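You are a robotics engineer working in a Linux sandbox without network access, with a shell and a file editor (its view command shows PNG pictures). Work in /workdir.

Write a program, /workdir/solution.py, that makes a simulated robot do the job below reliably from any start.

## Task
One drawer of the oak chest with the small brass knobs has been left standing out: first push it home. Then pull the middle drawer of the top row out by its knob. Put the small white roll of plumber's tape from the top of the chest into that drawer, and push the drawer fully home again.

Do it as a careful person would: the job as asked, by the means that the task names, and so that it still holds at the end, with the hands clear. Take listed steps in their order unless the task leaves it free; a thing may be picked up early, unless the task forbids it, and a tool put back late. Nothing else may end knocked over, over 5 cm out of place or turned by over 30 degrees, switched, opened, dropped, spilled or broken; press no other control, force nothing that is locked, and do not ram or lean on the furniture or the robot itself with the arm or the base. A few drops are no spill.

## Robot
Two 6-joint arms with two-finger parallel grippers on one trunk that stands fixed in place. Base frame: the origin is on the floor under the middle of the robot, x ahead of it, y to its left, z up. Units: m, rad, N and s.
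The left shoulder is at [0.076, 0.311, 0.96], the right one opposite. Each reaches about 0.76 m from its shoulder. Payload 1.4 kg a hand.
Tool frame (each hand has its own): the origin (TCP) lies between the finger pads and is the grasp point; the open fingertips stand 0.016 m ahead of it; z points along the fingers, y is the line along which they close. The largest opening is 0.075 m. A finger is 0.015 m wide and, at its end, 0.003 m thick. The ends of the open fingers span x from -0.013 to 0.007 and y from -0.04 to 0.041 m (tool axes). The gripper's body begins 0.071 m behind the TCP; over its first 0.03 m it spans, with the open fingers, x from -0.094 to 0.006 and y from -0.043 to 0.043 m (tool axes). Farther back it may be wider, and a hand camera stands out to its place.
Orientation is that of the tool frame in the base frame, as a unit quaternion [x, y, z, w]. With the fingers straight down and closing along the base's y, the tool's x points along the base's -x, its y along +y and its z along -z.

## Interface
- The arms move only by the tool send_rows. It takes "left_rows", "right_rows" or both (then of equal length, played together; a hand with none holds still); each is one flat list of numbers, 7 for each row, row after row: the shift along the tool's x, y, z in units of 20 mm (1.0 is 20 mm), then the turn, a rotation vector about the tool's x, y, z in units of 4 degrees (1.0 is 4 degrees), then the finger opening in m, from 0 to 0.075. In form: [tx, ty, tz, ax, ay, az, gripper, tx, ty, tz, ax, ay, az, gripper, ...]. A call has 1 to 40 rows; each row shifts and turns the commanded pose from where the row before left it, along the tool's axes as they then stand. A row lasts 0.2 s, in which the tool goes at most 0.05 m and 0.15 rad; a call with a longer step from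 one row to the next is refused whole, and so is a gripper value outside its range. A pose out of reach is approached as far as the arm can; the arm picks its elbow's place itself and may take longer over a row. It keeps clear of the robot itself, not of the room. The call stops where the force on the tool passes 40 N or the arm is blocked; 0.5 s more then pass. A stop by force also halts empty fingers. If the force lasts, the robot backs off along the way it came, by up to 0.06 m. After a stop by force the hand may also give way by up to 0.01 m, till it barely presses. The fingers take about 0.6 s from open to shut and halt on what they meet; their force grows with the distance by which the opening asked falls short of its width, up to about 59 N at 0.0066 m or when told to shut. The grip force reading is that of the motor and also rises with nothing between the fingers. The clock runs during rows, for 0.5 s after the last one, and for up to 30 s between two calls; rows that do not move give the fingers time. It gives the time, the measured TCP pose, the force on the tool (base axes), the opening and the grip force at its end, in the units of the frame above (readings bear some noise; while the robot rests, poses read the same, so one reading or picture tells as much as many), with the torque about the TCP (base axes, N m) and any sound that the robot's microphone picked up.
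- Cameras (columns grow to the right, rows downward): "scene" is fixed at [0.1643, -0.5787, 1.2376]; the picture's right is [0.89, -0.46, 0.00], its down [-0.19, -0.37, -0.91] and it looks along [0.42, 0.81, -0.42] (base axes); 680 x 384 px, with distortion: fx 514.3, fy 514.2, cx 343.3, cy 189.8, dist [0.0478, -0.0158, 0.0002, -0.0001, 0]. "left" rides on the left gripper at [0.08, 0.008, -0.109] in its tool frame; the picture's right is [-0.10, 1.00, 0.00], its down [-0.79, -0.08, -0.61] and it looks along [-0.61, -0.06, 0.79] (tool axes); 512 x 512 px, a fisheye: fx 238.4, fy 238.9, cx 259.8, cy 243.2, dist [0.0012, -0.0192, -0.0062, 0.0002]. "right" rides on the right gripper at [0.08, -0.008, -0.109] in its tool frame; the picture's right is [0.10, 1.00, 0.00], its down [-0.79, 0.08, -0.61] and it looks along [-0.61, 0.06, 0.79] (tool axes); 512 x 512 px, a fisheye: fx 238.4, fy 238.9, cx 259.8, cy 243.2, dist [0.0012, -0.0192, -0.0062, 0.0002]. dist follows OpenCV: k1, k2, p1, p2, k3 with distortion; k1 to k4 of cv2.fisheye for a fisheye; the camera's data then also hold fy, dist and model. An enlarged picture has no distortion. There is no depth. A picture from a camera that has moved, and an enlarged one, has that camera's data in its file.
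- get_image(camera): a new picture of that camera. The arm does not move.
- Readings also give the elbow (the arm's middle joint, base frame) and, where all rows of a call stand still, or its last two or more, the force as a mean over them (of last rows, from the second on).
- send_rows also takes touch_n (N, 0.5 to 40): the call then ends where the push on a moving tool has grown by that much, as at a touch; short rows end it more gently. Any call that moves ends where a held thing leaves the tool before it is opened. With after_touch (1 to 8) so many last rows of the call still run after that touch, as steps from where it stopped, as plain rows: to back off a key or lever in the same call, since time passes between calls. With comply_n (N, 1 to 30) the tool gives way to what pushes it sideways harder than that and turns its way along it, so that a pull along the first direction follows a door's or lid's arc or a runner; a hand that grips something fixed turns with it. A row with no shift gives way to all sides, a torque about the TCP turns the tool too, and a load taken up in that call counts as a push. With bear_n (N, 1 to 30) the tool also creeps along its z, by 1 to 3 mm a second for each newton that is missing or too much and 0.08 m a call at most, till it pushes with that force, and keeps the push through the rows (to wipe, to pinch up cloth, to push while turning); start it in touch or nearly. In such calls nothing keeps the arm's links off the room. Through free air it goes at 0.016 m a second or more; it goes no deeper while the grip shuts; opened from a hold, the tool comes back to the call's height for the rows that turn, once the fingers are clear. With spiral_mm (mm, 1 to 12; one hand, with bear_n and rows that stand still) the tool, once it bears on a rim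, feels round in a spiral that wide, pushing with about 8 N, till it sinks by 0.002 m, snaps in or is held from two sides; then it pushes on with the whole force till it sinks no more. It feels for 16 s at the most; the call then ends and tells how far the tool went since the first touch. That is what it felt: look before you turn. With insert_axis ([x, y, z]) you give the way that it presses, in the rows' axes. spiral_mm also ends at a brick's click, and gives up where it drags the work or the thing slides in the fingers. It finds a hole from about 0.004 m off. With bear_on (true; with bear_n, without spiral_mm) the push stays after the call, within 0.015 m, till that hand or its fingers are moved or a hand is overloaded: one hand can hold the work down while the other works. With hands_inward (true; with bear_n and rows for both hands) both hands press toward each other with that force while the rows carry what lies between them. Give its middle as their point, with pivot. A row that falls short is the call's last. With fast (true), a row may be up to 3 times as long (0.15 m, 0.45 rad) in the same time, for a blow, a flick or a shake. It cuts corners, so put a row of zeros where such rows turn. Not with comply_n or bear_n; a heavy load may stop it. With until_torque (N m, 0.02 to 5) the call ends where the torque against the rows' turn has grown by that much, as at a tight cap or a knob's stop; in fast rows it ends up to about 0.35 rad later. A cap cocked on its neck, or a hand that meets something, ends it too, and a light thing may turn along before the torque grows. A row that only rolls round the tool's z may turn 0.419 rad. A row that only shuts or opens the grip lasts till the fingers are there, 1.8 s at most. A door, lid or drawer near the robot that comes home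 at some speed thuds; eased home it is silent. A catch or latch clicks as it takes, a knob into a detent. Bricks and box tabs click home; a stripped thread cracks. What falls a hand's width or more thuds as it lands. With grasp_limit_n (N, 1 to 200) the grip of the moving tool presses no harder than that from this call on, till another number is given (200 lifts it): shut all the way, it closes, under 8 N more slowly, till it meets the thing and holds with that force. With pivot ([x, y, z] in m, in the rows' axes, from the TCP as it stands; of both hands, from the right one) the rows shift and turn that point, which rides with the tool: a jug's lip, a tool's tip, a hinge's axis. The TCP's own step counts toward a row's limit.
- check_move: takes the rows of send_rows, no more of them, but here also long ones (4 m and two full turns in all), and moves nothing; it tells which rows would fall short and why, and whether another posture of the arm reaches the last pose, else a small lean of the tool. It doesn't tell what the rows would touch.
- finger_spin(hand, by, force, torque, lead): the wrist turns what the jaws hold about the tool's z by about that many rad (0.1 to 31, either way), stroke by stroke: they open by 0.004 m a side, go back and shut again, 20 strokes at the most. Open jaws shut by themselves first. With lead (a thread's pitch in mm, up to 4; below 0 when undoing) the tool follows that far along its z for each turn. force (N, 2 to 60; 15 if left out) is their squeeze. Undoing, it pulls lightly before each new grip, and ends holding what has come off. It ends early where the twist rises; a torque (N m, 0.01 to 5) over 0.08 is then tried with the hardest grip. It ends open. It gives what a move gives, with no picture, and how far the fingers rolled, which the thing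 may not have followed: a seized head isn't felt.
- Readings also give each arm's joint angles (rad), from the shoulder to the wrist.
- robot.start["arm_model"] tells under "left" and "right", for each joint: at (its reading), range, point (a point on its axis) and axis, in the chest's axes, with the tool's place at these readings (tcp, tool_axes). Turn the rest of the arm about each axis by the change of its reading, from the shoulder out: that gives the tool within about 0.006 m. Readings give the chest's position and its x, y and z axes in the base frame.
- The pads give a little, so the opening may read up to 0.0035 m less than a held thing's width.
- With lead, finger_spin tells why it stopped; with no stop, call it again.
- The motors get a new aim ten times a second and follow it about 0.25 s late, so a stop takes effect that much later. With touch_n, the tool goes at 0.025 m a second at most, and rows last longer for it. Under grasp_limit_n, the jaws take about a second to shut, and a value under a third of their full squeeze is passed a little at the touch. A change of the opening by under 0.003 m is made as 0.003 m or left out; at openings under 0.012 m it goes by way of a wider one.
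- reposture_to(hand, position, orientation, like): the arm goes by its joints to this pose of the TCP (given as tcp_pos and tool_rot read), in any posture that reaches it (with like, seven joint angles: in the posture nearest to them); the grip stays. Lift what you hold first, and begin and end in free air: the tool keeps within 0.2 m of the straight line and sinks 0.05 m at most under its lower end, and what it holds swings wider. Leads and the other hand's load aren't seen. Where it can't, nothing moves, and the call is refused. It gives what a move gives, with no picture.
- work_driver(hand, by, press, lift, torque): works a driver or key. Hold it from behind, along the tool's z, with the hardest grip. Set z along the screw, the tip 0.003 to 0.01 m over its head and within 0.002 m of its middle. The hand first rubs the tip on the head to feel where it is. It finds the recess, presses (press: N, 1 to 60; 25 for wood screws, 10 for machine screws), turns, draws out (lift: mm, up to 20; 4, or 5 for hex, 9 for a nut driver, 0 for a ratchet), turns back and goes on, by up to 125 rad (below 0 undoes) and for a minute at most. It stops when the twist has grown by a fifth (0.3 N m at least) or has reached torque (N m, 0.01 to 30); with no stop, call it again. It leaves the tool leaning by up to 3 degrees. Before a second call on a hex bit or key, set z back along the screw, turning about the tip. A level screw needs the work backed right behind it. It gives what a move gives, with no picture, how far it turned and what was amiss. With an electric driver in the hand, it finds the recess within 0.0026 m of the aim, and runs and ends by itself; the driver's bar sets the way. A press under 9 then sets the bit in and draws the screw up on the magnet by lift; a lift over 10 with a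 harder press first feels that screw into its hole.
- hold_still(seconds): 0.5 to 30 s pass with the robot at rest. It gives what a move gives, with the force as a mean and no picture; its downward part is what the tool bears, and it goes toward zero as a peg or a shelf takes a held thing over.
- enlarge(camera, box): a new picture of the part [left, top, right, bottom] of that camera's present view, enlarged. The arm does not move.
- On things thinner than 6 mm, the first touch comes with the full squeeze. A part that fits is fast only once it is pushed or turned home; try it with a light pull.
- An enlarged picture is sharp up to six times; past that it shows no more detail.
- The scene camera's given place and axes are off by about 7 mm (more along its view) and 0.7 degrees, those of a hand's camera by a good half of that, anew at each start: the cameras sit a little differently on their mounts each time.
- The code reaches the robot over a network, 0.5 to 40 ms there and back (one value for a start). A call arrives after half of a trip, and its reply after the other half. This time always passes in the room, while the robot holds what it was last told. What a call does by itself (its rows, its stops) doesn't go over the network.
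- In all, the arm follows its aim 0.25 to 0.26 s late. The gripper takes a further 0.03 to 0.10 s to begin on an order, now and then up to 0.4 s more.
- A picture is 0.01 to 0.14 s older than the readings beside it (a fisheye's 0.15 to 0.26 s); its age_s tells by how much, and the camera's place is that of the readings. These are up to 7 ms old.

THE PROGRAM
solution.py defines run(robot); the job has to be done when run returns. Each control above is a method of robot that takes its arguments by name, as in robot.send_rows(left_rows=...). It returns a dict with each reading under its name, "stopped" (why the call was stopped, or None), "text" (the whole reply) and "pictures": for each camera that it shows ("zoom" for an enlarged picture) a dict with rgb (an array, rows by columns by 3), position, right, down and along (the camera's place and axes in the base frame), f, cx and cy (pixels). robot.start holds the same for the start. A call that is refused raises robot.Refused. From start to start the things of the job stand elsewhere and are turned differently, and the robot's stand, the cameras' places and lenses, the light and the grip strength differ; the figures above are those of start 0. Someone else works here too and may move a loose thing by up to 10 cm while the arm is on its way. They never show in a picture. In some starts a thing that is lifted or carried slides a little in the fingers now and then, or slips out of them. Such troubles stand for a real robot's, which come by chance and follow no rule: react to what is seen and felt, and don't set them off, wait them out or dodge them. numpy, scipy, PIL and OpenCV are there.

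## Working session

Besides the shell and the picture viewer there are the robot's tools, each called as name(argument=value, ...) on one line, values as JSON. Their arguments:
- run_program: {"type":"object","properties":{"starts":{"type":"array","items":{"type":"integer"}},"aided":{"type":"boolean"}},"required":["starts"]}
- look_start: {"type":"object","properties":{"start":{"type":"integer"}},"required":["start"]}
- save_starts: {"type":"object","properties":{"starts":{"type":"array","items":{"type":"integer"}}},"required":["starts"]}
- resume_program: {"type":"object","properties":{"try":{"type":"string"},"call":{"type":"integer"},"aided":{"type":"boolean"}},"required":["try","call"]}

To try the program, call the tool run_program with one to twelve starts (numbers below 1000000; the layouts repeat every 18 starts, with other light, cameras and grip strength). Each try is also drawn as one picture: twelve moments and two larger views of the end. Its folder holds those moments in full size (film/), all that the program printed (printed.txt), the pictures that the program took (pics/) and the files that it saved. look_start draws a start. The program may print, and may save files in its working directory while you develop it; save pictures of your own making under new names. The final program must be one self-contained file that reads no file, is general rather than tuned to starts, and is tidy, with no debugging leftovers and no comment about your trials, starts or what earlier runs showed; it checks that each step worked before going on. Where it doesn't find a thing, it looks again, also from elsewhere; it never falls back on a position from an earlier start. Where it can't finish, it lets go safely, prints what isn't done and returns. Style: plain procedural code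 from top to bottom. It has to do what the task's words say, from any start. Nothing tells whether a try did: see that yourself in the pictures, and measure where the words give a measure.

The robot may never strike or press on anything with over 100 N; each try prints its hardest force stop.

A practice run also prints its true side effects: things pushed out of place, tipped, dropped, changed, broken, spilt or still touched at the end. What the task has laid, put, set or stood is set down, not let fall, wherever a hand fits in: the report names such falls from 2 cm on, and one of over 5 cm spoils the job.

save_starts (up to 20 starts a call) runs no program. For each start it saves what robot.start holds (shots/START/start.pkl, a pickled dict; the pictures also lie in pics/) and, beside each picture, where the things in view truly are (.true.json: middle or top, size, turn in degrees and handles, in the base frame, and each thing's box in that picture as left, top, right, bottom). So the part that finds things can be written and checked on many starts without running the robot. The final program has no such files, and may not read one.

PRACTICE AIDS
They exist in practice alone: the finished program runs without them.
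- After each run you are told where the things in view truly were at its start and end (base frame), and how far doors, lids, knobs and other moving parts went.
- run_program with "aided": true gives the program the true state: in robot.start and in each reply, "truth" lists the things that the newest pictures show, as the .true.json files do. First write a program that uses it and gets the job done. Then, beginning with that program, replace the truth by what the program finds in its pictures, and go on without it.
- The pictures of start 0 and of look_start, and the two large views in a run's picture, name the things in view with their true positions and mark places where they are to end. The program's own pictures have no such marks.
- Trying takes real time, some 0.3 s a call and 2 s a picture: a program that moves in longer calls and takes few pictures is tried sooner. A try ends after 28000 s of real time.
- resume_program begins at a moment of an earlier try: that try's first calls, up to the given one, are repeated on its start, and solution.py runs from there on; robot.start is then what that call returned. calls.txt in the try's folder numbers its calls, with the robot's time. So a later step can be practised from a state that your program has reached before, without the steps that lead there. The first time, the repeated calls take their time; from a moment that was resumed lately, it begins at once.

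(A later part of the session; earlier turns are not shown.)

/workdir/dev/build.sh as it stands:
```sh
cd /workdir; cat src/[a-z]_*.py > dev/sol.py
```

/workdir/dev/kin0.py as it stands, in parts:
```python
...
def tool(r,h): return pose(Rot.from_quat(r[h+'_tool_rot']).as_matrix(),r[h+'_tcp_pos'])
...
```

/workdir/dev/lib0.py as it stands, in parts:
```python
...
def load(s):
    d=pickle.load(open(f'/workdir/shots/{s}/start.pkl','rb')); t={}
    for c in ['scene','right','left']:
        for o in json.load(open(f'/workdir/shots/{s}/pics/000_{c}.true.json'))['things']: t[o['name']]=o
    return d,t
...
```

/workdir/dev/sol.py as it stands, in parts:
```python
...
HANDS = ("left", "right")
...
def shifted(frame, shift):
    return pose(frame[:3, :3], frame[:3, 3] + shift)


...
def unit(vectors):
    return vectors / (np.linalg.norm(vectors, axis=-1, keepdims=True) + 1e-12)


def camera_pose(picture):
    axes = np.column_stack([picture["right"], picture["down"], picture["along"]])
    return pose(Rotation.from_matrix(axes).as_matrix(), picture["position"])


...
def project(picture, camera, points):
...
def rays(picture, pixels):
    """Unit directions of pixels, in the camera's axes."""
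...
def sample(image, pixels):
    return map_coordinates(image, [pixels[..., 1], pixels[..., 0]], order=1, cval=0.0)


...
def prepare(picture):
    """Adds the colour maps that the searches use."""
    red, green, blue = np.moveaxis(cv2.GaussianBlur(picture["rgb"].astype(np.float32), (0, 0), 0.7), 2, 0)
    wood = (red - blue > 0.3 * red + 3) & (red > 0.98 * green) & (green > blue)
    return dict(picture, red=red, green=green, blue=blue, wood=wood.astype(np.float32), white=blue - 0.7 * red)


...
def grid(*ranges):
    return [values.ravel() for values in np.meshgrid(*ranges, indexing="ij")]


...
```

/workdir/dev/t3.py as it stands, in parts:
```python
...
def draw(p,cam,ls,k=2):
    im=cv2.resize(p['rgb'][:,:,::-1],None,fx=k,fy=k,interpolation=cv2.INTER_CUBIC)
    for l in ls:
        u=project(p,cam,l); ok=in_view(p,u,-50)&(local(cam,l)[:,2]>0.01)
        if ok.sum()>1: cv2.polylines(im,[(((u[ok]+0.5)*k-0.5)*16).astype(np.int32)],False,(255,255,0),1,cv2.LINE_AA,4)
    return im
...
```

View /workdir/dev/a.png

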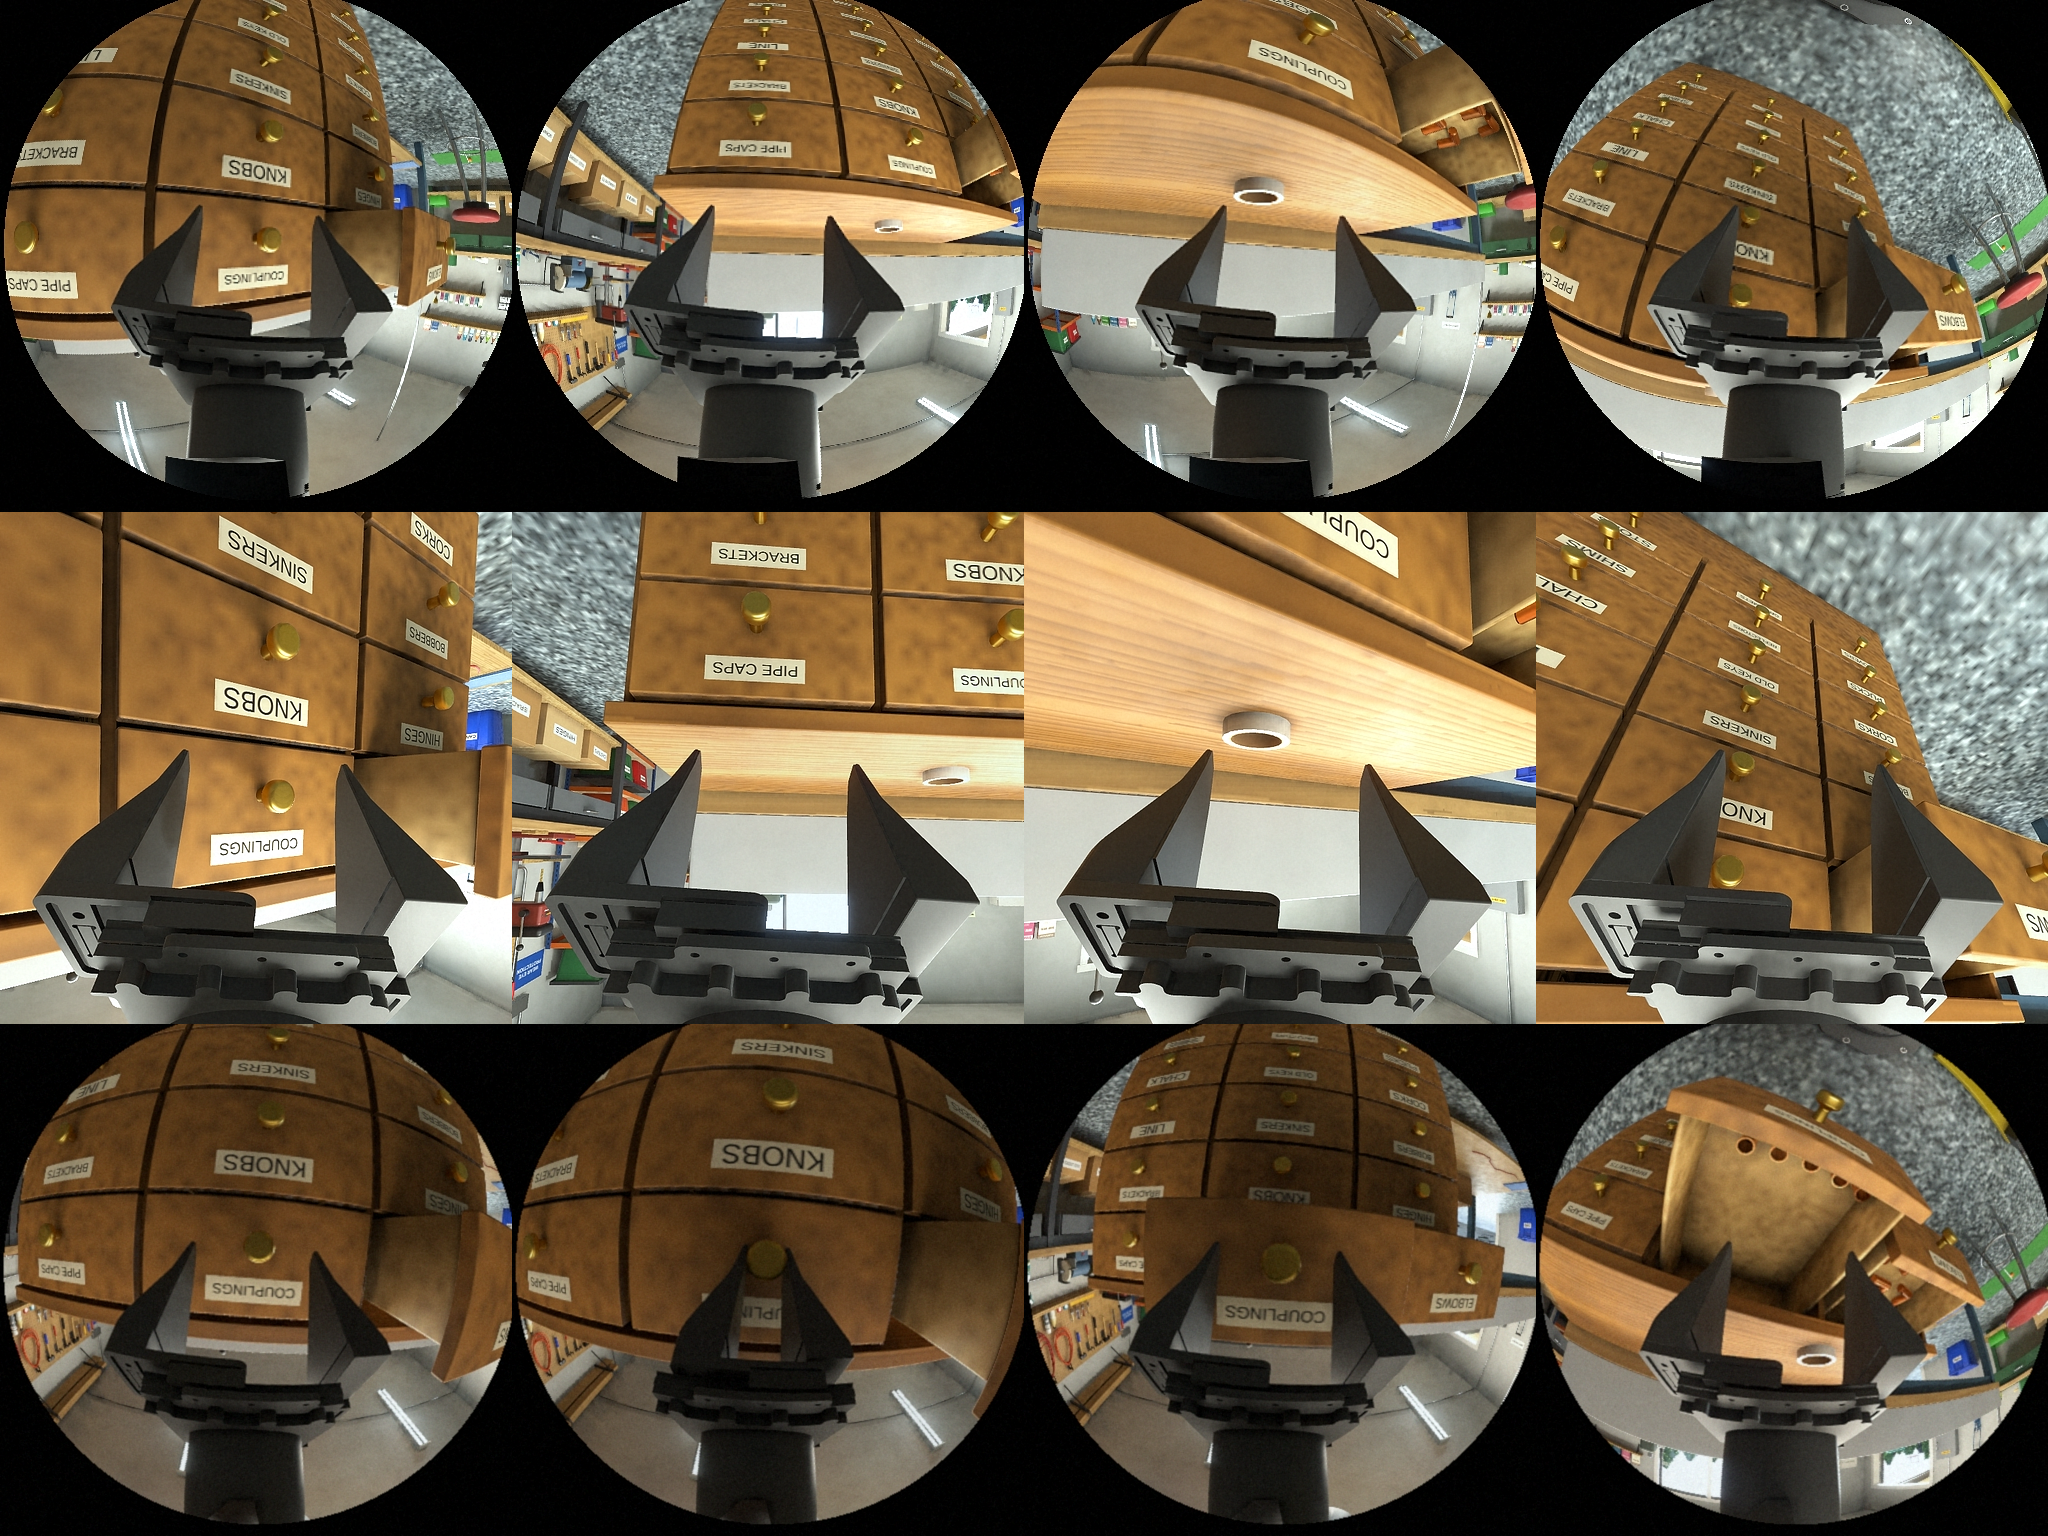

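```bash
cd /workdir/dev && sh build.sh && cat > t8.py <<'E'
from sol import *
import pickle, kin0
from t3 import draw
L=pickle.load(open('../runs/004_start2/log.pkl','rb'))
print(L[0][0].keys(), L[0][1].keys(), L[0][2].keys())
ims=[]
for i in (4,9):
    r,f,z=L[i]; T=kin0.tool(r,'right'); cam=np.linalg.inv(T)@camera_pose(z); print(np.round(cam,4), np.round(np.linalg.inv(T)@camera_pose(f),4), r['right_gripper_width'])
    ls=[]
    for s in (1,-1):
        P=np.array([[0.007,0.0375+0.011,-0.02],[0.007,0.0405,0.016],[0.007,0.0375,0.016],[-0.008,0.0375,0.016],[-0.028,0.0375,-0.008],[-0.055,0.0375,-0.04]])*[1,s,1]
        ls.append(P)
    im=draw(z,cam,ls,4); ims.append(im[4*220:4*380,4*60:4*460])
cv2.imwrite('a.png',np.vstack(ims))
E
python t8.py
```

```text
dict_keys(['stopped', 'text', 'time_s', 'left_tcp_pos', 'left_tool_rot', 'left_contact_force', 'left_mean force', 'left_wrist_torque', 'left_gripper_width', 'left_gripper_force', 'left_joint angles', 'left_elbow', 'right_tcp_pos', 'right_tool_rot', 'right_contact_force', 'right_mean force', 'right_wrist_torque', 'right_gripper_width', 'right_gripper_force', 'right_joint angles', 'right_elbow', 'chest position', 'chest axes', 'truth', 'pictures']) dict_keys(['position', 'right', 'down', 'along', 'f', 'cx', 'cy', 'fy', 'dist', 'model', 'age_s', 'rgb']) dict_keys(['position', 'right', 'down', 'along', 'f', 'cx', 'cy', 'age_s', 'rgb'])
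[[ 0.0985 -0.7873 -0.6086  0.0814]
 [ 0.9951  0.0773  0.0612 -0.0072]
 [-0.0012 -0.6116  0.7911 -0.1087]
 [ 0.      0.      0.      1.    ]] [[ 0.0985 -0.7873 -0.6086  0.0814]
 [ 0.9951  0.0773  0.0612 -0.0072]
 [-0.0012 -0.6116  0.7911 -0.1087]
 [ 0.      0.      0.      1.    ]] 0.075
[[ 9.810e-02 -7.868e-01 -6.094e-01  8.180e-02]
 [ 9.952e-01  7.710e-02  6.060e-02 -7.300e-03]
 [-7.000e-04 -6.124e-01  7.906e-01 -1.085e-01]
 [ 0.000e+00  0.000e+00  0.000e+00  1.000e+00]] [[ 9.810e-02 -7.868e-01 -6.094e-01  8.180e-02]
 [ 9.952e-01  7.710e-02  6.060e-02 -7.300e-03]
 [-7.000e-04 -6.124e-01  7.906e-01 -1.085e-01]
 [ 0.000e+00  0.000e+00  0.000e+00  1.000e+00]] 0.075
```

View /workdir/dev/a.png

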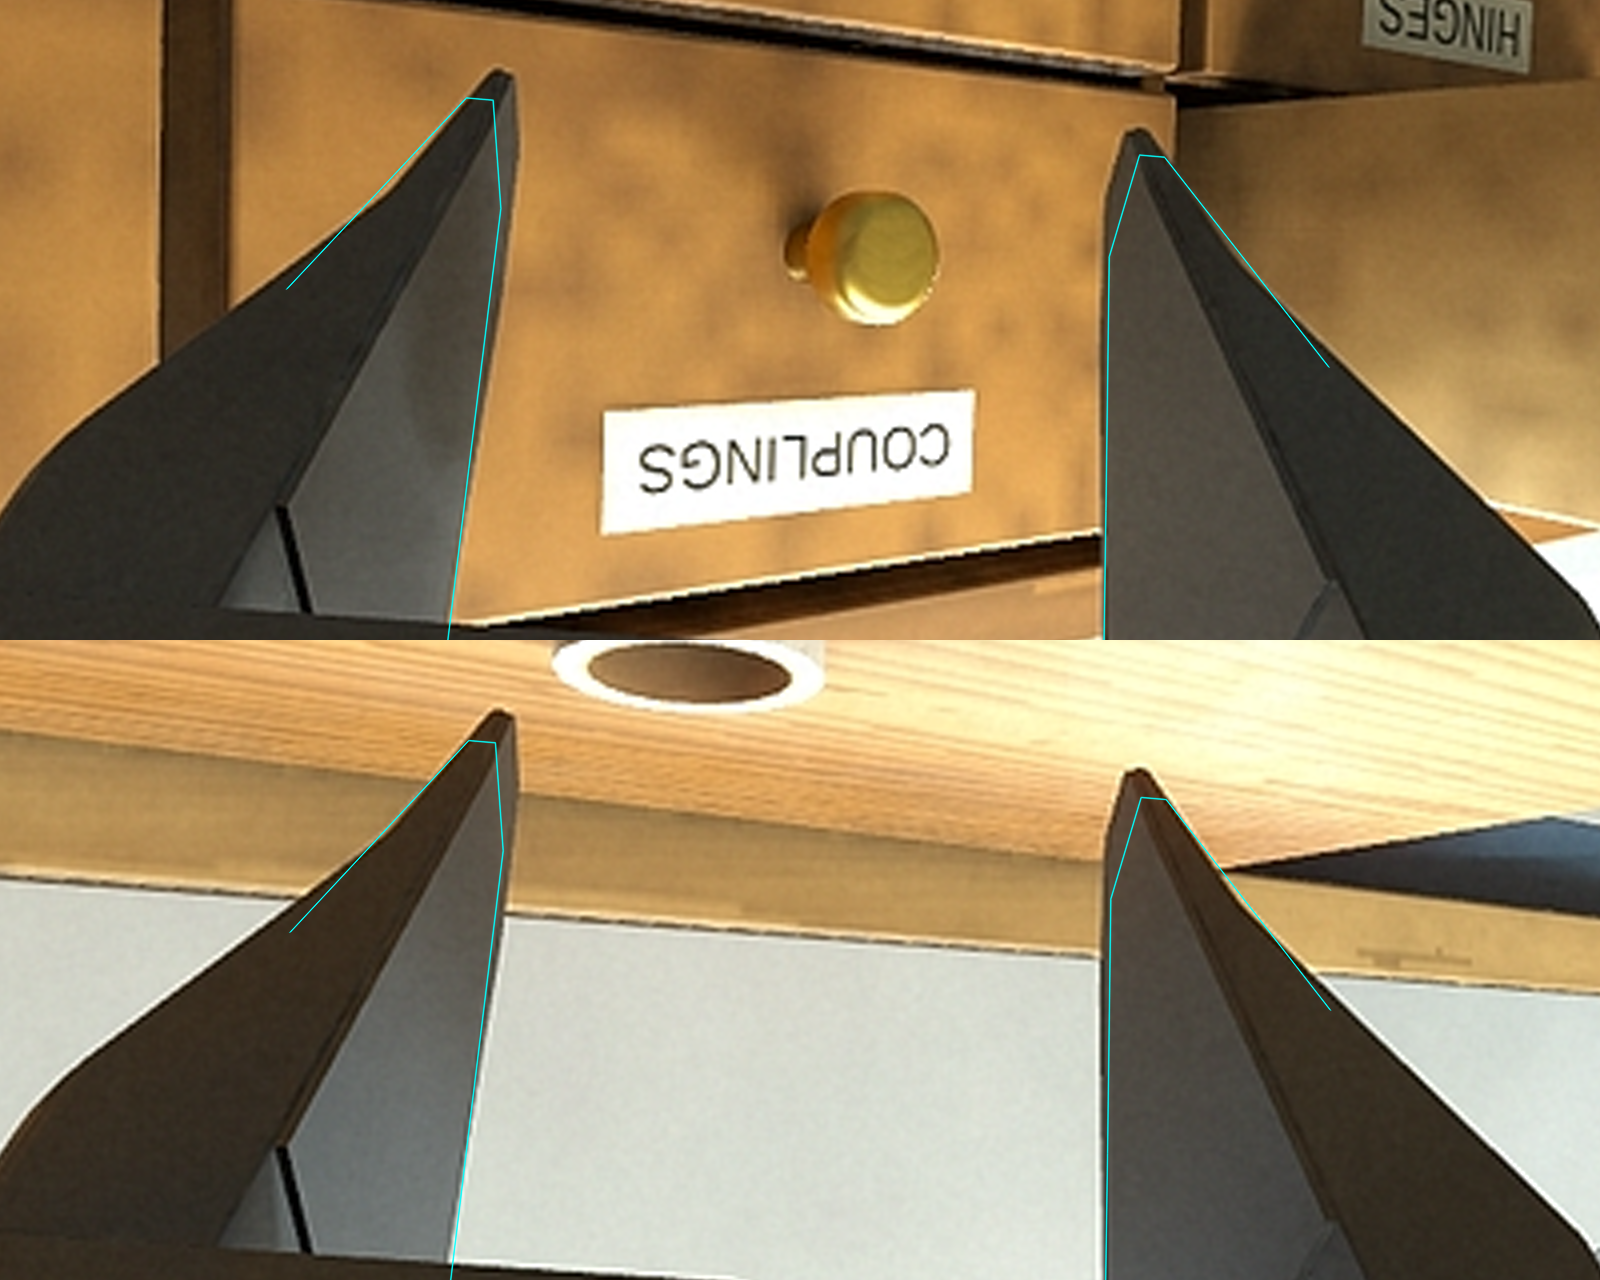

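```bash
cd /workdir/dev && cat > t9.py <<'E'
from sol import *
import pickle, kin0
from lib0 import load
from t3 import draw
from scipy.optimize import least_squares
np.set_printoptions(precision=4,suppress=True,linewidth=200)
L=pickle.load(open('../runs/004_start2/log.pkl','rb'))
r,f,z=L[4]; T=kin0.tool(r,'right'); cam=np.linalg.inv(T)@camera_pose(z)
def px(u,v): return [(u+0.5)/4+60-0.5,(v+0.5)/4+220-0.5]
# corners: outer far, outer knee, tip outer, tip inner, tip back corner ; (y<0 finger, y>0 finger)
pairs=[((65,437),(1585,595)),((388,197),(1245,262)),((493,69),(1143,128)),((514,72),(1126,129)),((519,150),(1106,200))]
def res(v):
    c=shifted(cam,v[:3]); e=[]
    for k,(a,b) in enumerate(pairs):
        P=v[3+3*k:6+3*k]
        e+=[*(project(z,c,P*[1,-1,1])-px(*a)),*(project(z,c,P)-px(*b))]
    P=v[3:].reshape(-1,3)
    e+=[*((P[3]-[0.007,0.0375,0.016])/1e-4),(P[2,0]-0.007)/1e-4,(P[4,1]-0.0375)/1e-4,(P[1,0]-0.007)/1e-4,(P[0,0]-0.007)/1e-4]
    return e
v=least_squares(res,np.r_[0,0,0,np.tile([0.0,0.04,0.0],5)]); print(v.x[:3],v.x[3:].reshape(-1,3),v.fun)
c=shifted(cam,v.x[:3])
for u,s in (((460,620),-1),((500,320),-1),((1101,620),1),((1102,350),1)):
    d=c[:3,:3]@rays(z,px(*u)); print(c[:3,3]+d*(s*0.0375-c[1,3])/d[1])
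for s in range(8):
    d,t=load(s)
    print(s,[(np.linalg.inv(kin0.tool(d,h))@camera_pose(d['pictures'][h]))[:3,2:].T.ravel() for h in HANDS],d['pictures']['left']['cx'],d['pictures']['left']['cy'],d['pictures']['left']['f'])
E
python t9.py
```

```text
[ 0.001  -0.0013 -0.0083] [[ 0.007   0.0606 -0.0502]
 [ 0.007   0.0449 -0.011 ]
 [ 0.007   0.0397  0.0164]
 [ 0.007   0.0375  0.016 ]
 [-0.0046  0.0375  0.017 ]] [-4.5539  7.0161 -4.2619 -7.4569  1.7021 -0.4495  1.7786  0.4286  1.8588  0.3214  2.0438 -0.3768  1.2308  0.3602  1.9576 -0.6234  1.4812  0.3061  1.0164 -0.1177 -0.1283 -0.112   0.     -0.0898
  0.1116 -0.0934  0.3115]
[-0.0371 -0.0375 -0.0298]
[-0.0166 -0.0375 -0.0019]
[-0.0395  0.0375 -0.0225]
[-0.019   0.0375  0.0039]
0 [array([-0.6107, -0.0599,  0.7896,  0.0811,  0.0076, -0.1095]), array([-0.6095,  0.0598,  0.7905,  0.0814, -0.0069, -0.1087])] 259.8 243.2 238.4
1 [array([-0.6104, -0.0603,  0.7898,  0.081 ,  0.0075, -0.1098]), array([-0.6091,  0.0581,  0.791 ,  0.0815, -0.0073, -0.1086])] 259.8 243.2 238.4
2 [array([-0.6088, -0.0609,  0.791 ,  0.081 ,  0.0074, -0.1097]), array([-0.6086,  0.0591,  0.7912,  0.0818, -0.007 , -0.1086])] 259.8 243.2 238.4
3 [array([-0.609 , -0.0619,  0.7908,  0.0809,  0.0078, -0.1097]), array([-0.6096,  0.0595,  0.7905,  0.0817, -0.0072, -0.1086])] 259.8 243.2 238.4
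4 [array([-0.6104, -0.0612,  0.7898,  0.0811,  0.0078, -0.1098]), array([-0.6098,  0.0585,  0.7904,  0.0817, -0.0072, -0.1085])] 259.8 243.2 238.4
5 [array([-0.6093, -0.0607,  0.7906,  0.0811,  0.0074, -0.1096]), array([-0.6104,  0.0583,  0.7899,  0.0815, -0.0072, -0.1082])] 259.8 243.2 238.4
6 [array([-0.6082, -0.059 ,  0.7916,  0.0812,  0.0076, -0.1098]), array([-0.6078,  0.0604,  0.7918,  0.0813, -0.0072, -0.1085])] 259.8 243.2 238.4
7 [array([-0.609 , -0.0638,  0.7906,  0.0812,  0.0075, -0.1097]), array([-0.608 ,  0.0581,  0.7918,  0.0815, -0.007 , -0.1086])] 259.8 243.2 238.4
```

```bash
cd /workdir/dev && cat > t10.py <<'E'
from sol import *
import pickle, kin0
from lib0 import load
from t3 import draw
np.set_printoptions(precision=1,suppress=True,linewidth=200)
FINGER_OUTLINE=np.array([[0.007,0.012,-0.021],[0.007,0.0074,-0.011],[0.007,0.0022,0.016],[0.007,0,0.016],[-0.005,0,0.016],[-0.03,0,-0.016]])
def finger_points(opening):
    pts=[];al=[]
    for s in (1,-1):
        C=(FINGER_OUTLINE+opening/2*Y)*[1,s,1]
        for a,b,n in zip(C[:-1],C[1:],(3,7,2,4,7)):
            pts.append(np.linspace(a,b,n+2)[1:-1]); al+= [s*unit(b-a)]*n
    return np.vstack(pts),np.array(al)
def fit_fingers(p,cam,opening):
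    pts,al=finger_points(opening)
    tangent=unit(project(p,cam,pts+1e-4*al)-project(p,cam,pts)); n=tangent[:,::-1]*[-1,1]
    def score(sh):
        u=project(p,cam,pts-sh[:,None])
        a,b=sample(p['red'],u+n),sample(p['red'],u-n)
        return np.tanh((a-b)/40).mean(1)
    best=np.zeros(3)
    for step,k in ((0.001,10),(0.0003,6)):
        sh=best+np.column_stack(grid(*[np.arange(-k,k+1)*step]*3)); sc=score(sh); best=sh[sc.argmax()]
    return best,sc.max()
if __name__=='__main__':
  A=[];ims=[]
  for s in range(36):
    d,t=load(s); row=[]
    for h in HANDS:
        p=prepare(d['pictures'][h]); cam=np.linalg.inv(kin0.tool(d,h))@camera_pose(p)
        sh,sc=fit_fingers(p,cam,0.075); row+=[*(1000*sh),10*sc]
        if s<9: ims.append(draw(p,shifted(cam,sh),[(FINGER_OUTLINE+0.0375*Y)*[1,q,1] for q in (1,-1)],3)[3*190:3*290,3*150:3*370])
    A.append(row); print(s,np.array(row))
  print(np.mean(A,0),np.std(A,0))
  cv2.imwrite('a.png',np.vstack([np.hstack(ims[i:i+3]) for i in range(0,18,3)]))
  L=pickle.load(open('../runs/004_start2/log.pkl','rb'))
  for r,f,z in L:
    print([np.r_[1000*x[0],10*x[1]] for x in [fit_fingers(prepare(p),np.linalg.inv(kin0.tool(r,'right'))@camera_pose(p),r['right_gripper_width']) for p in (f,z)]],r['right_gripper_width'])
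E
python t10.py
```

```text
0 [-0.4  1.4  5.8  5.6  2.   3.   0.4  6.3]
1 [-1.3 -2.  -1.4  7.1  2.7  1.3 -0.4  6.3]
2 [ 0.7  0.6  5.6  7.1  0.7  0.  -9.1  7.3]
3 [-3.   3.3 -0.6  6.4  0.7  3.6 -0.1  4.6]
4 [ 2.6 -1.7  1.8  6.8 -6.4 -2.6  0.5  6.4]
5 [-4.7 -1.3  4.   7.1  2.3 -1.3 -5.8  7.3]
6 [ 0.3  4.6  5.4  6.6 -1.6 -1.  -0.4  6.2]
7 [ 2.   2.  -2.4  7.7 -2.7  4.3 -0.3  7.8]
8 [ 0.7  3.   1.   7.3 -3.7  0.   3.7  8. ]
9 [-0.7 -1.   1.4  7.6 -3.7 -2.   0.7  6.7]
10 [ 1.  -1.   3.3  7.5  1.3  2.3  0.   7.2]
11 [ 8.3  1.7 -2.3  6.9  0.3  3.4 -0.6  7. ]
12 [-7.  -2.3 -4.6  6.7  0.  -1.   3.   6.7]
13 [ 4.3  2.7 -3.3  6.7  5.3  0.   0.3  7. ]
14 [ 4.   2.7 -5.7  6.9 -1.   0.  -1.7  6.9]
15 [ 4.7 -4.3  1.9  7.2  4.3 -3.3 -5.3  6.1]
16 [1.3 1.6 0.4 6.4 3.3 6.  4.  6.9]
17 [-4.7  1.   5.4  6.5  1.3 -2.  -1.   6.4]
18 [-6.3 -2.3  4.9  6.7 -1.  -1.4  3.6  6.9]
19 [ 4.3  1.6 -6.2  7.   2.   1.7  3.7  8.4]
20 [-1.3  2.   1.9  6.4  1.  -0.7 -2.1  5.5]
21 [-4.4 -0.3  4.8  7.4  0.3  3.7  0.7  3.7]
22 [ 2.7  3.3  1.6  6.1  1.   0.7 -3.3  5.9]
23 [ 1.6  1.6  2.5  7.5 -6.4 -1.   0.8  7.9]
24 [ 0.7  2.7 -4.7  6.2 -0.7 -1.3  2.7  6.9]
25 [ 2.3 -2.   2.   7.1 -3.7 -1.3  2.   8. ]
26 [ 1.7  1.7  3.6  6.5 -1.3  0.3 -1.8  6.8]
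27 [-3.7  2.7  7.7  6.1 -2.3  1.4  2.   6.9]
28 [-3.3  1.7  8.9  6.8 -2.7  1.7  1.   7.1]
29 [ 4.3 -2.  -5.3  5.7  3.3 -1.3 -2.9  5.8]
30 [ 4.   4.4 -4.4  6.2 -1.3 -0.7 -1.   6.2]
31 [ 2.3 -0.3  2.7  6.4 -3.   0.7 -2.   6.2]
32 [-1.3 -2.4  0.3  5.2  4.7  2.7  0.   6.4]
33 [ 0.7 -0.7  1.   6.8 -4.   1.3  0.   7.6]
34 [-1.   6.3  1.   6.2 -5.   1.   3.   7.2]
35 [ 3.   0.6 -3.7  7.  -1.3  0.3 -6.8  6.4]
[ 0.4  0.8  1.   6.7 -0.4  0.5 -0.3  6.7] [3.4 2.3 3.9 0.6 3.  2.1 3.  0.9]
[array([ 0.7,  0.3, -8.7,  7.9]), array([ 1. ,  0. , -9. ,  8.7])] 0.075
[array([ 1.3,  0.3, -9.3,  7.8]), array([ 1.3, -0.3, -8.6,  8.1])] 0.075
[array([ 1.3,  0. , -8.6,  9. ]), array([ 1.6, -0.3, -8.9,  9.3])] 0.075
[array([ 1. ,  0.3, -9.3,  9.2]), array([ 1.3,  0. , -9.3,  9.5])] 0.075
[array([ 1.3,  0. , -9. ,  8.4]), array([ 1.6, -0.3, -8.9,  9.1])] 0.075
[array([ 1. ,  0.3, -9. ,  9.1]), array([ 1.3,  0. , -9. ,  9.6])] 0.075
[array([ 1.3,  0.3, -9.3,  7.2]), array([ 1.7,  0. , -9.7,  7.7])] 0.075
[array([  1.6,   0. , -10.2,   9.7]), array([ 1.3, -0.3, -9. ,  9.7])] 0.075
[array([ 1.7,  0. , -9.7,  9.5]), array([ 2. , -0.3, -9.3,  9.5])] 0.075
[array([ 1. ,  0.3, -9. ,  9.6]), array([ 1.3,  0. , -9. ,  9.7])] 0.075
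[array([ 1.3, -0.3, -9.2,  7.4]), array([ 1.6, -0.7, -9.2,  7.9])] 0.075
[array([ 1. ,  0. , -9. ,  5.6]), array([ 1.3,  0. , -8.9,  6.1])] 0.075
```

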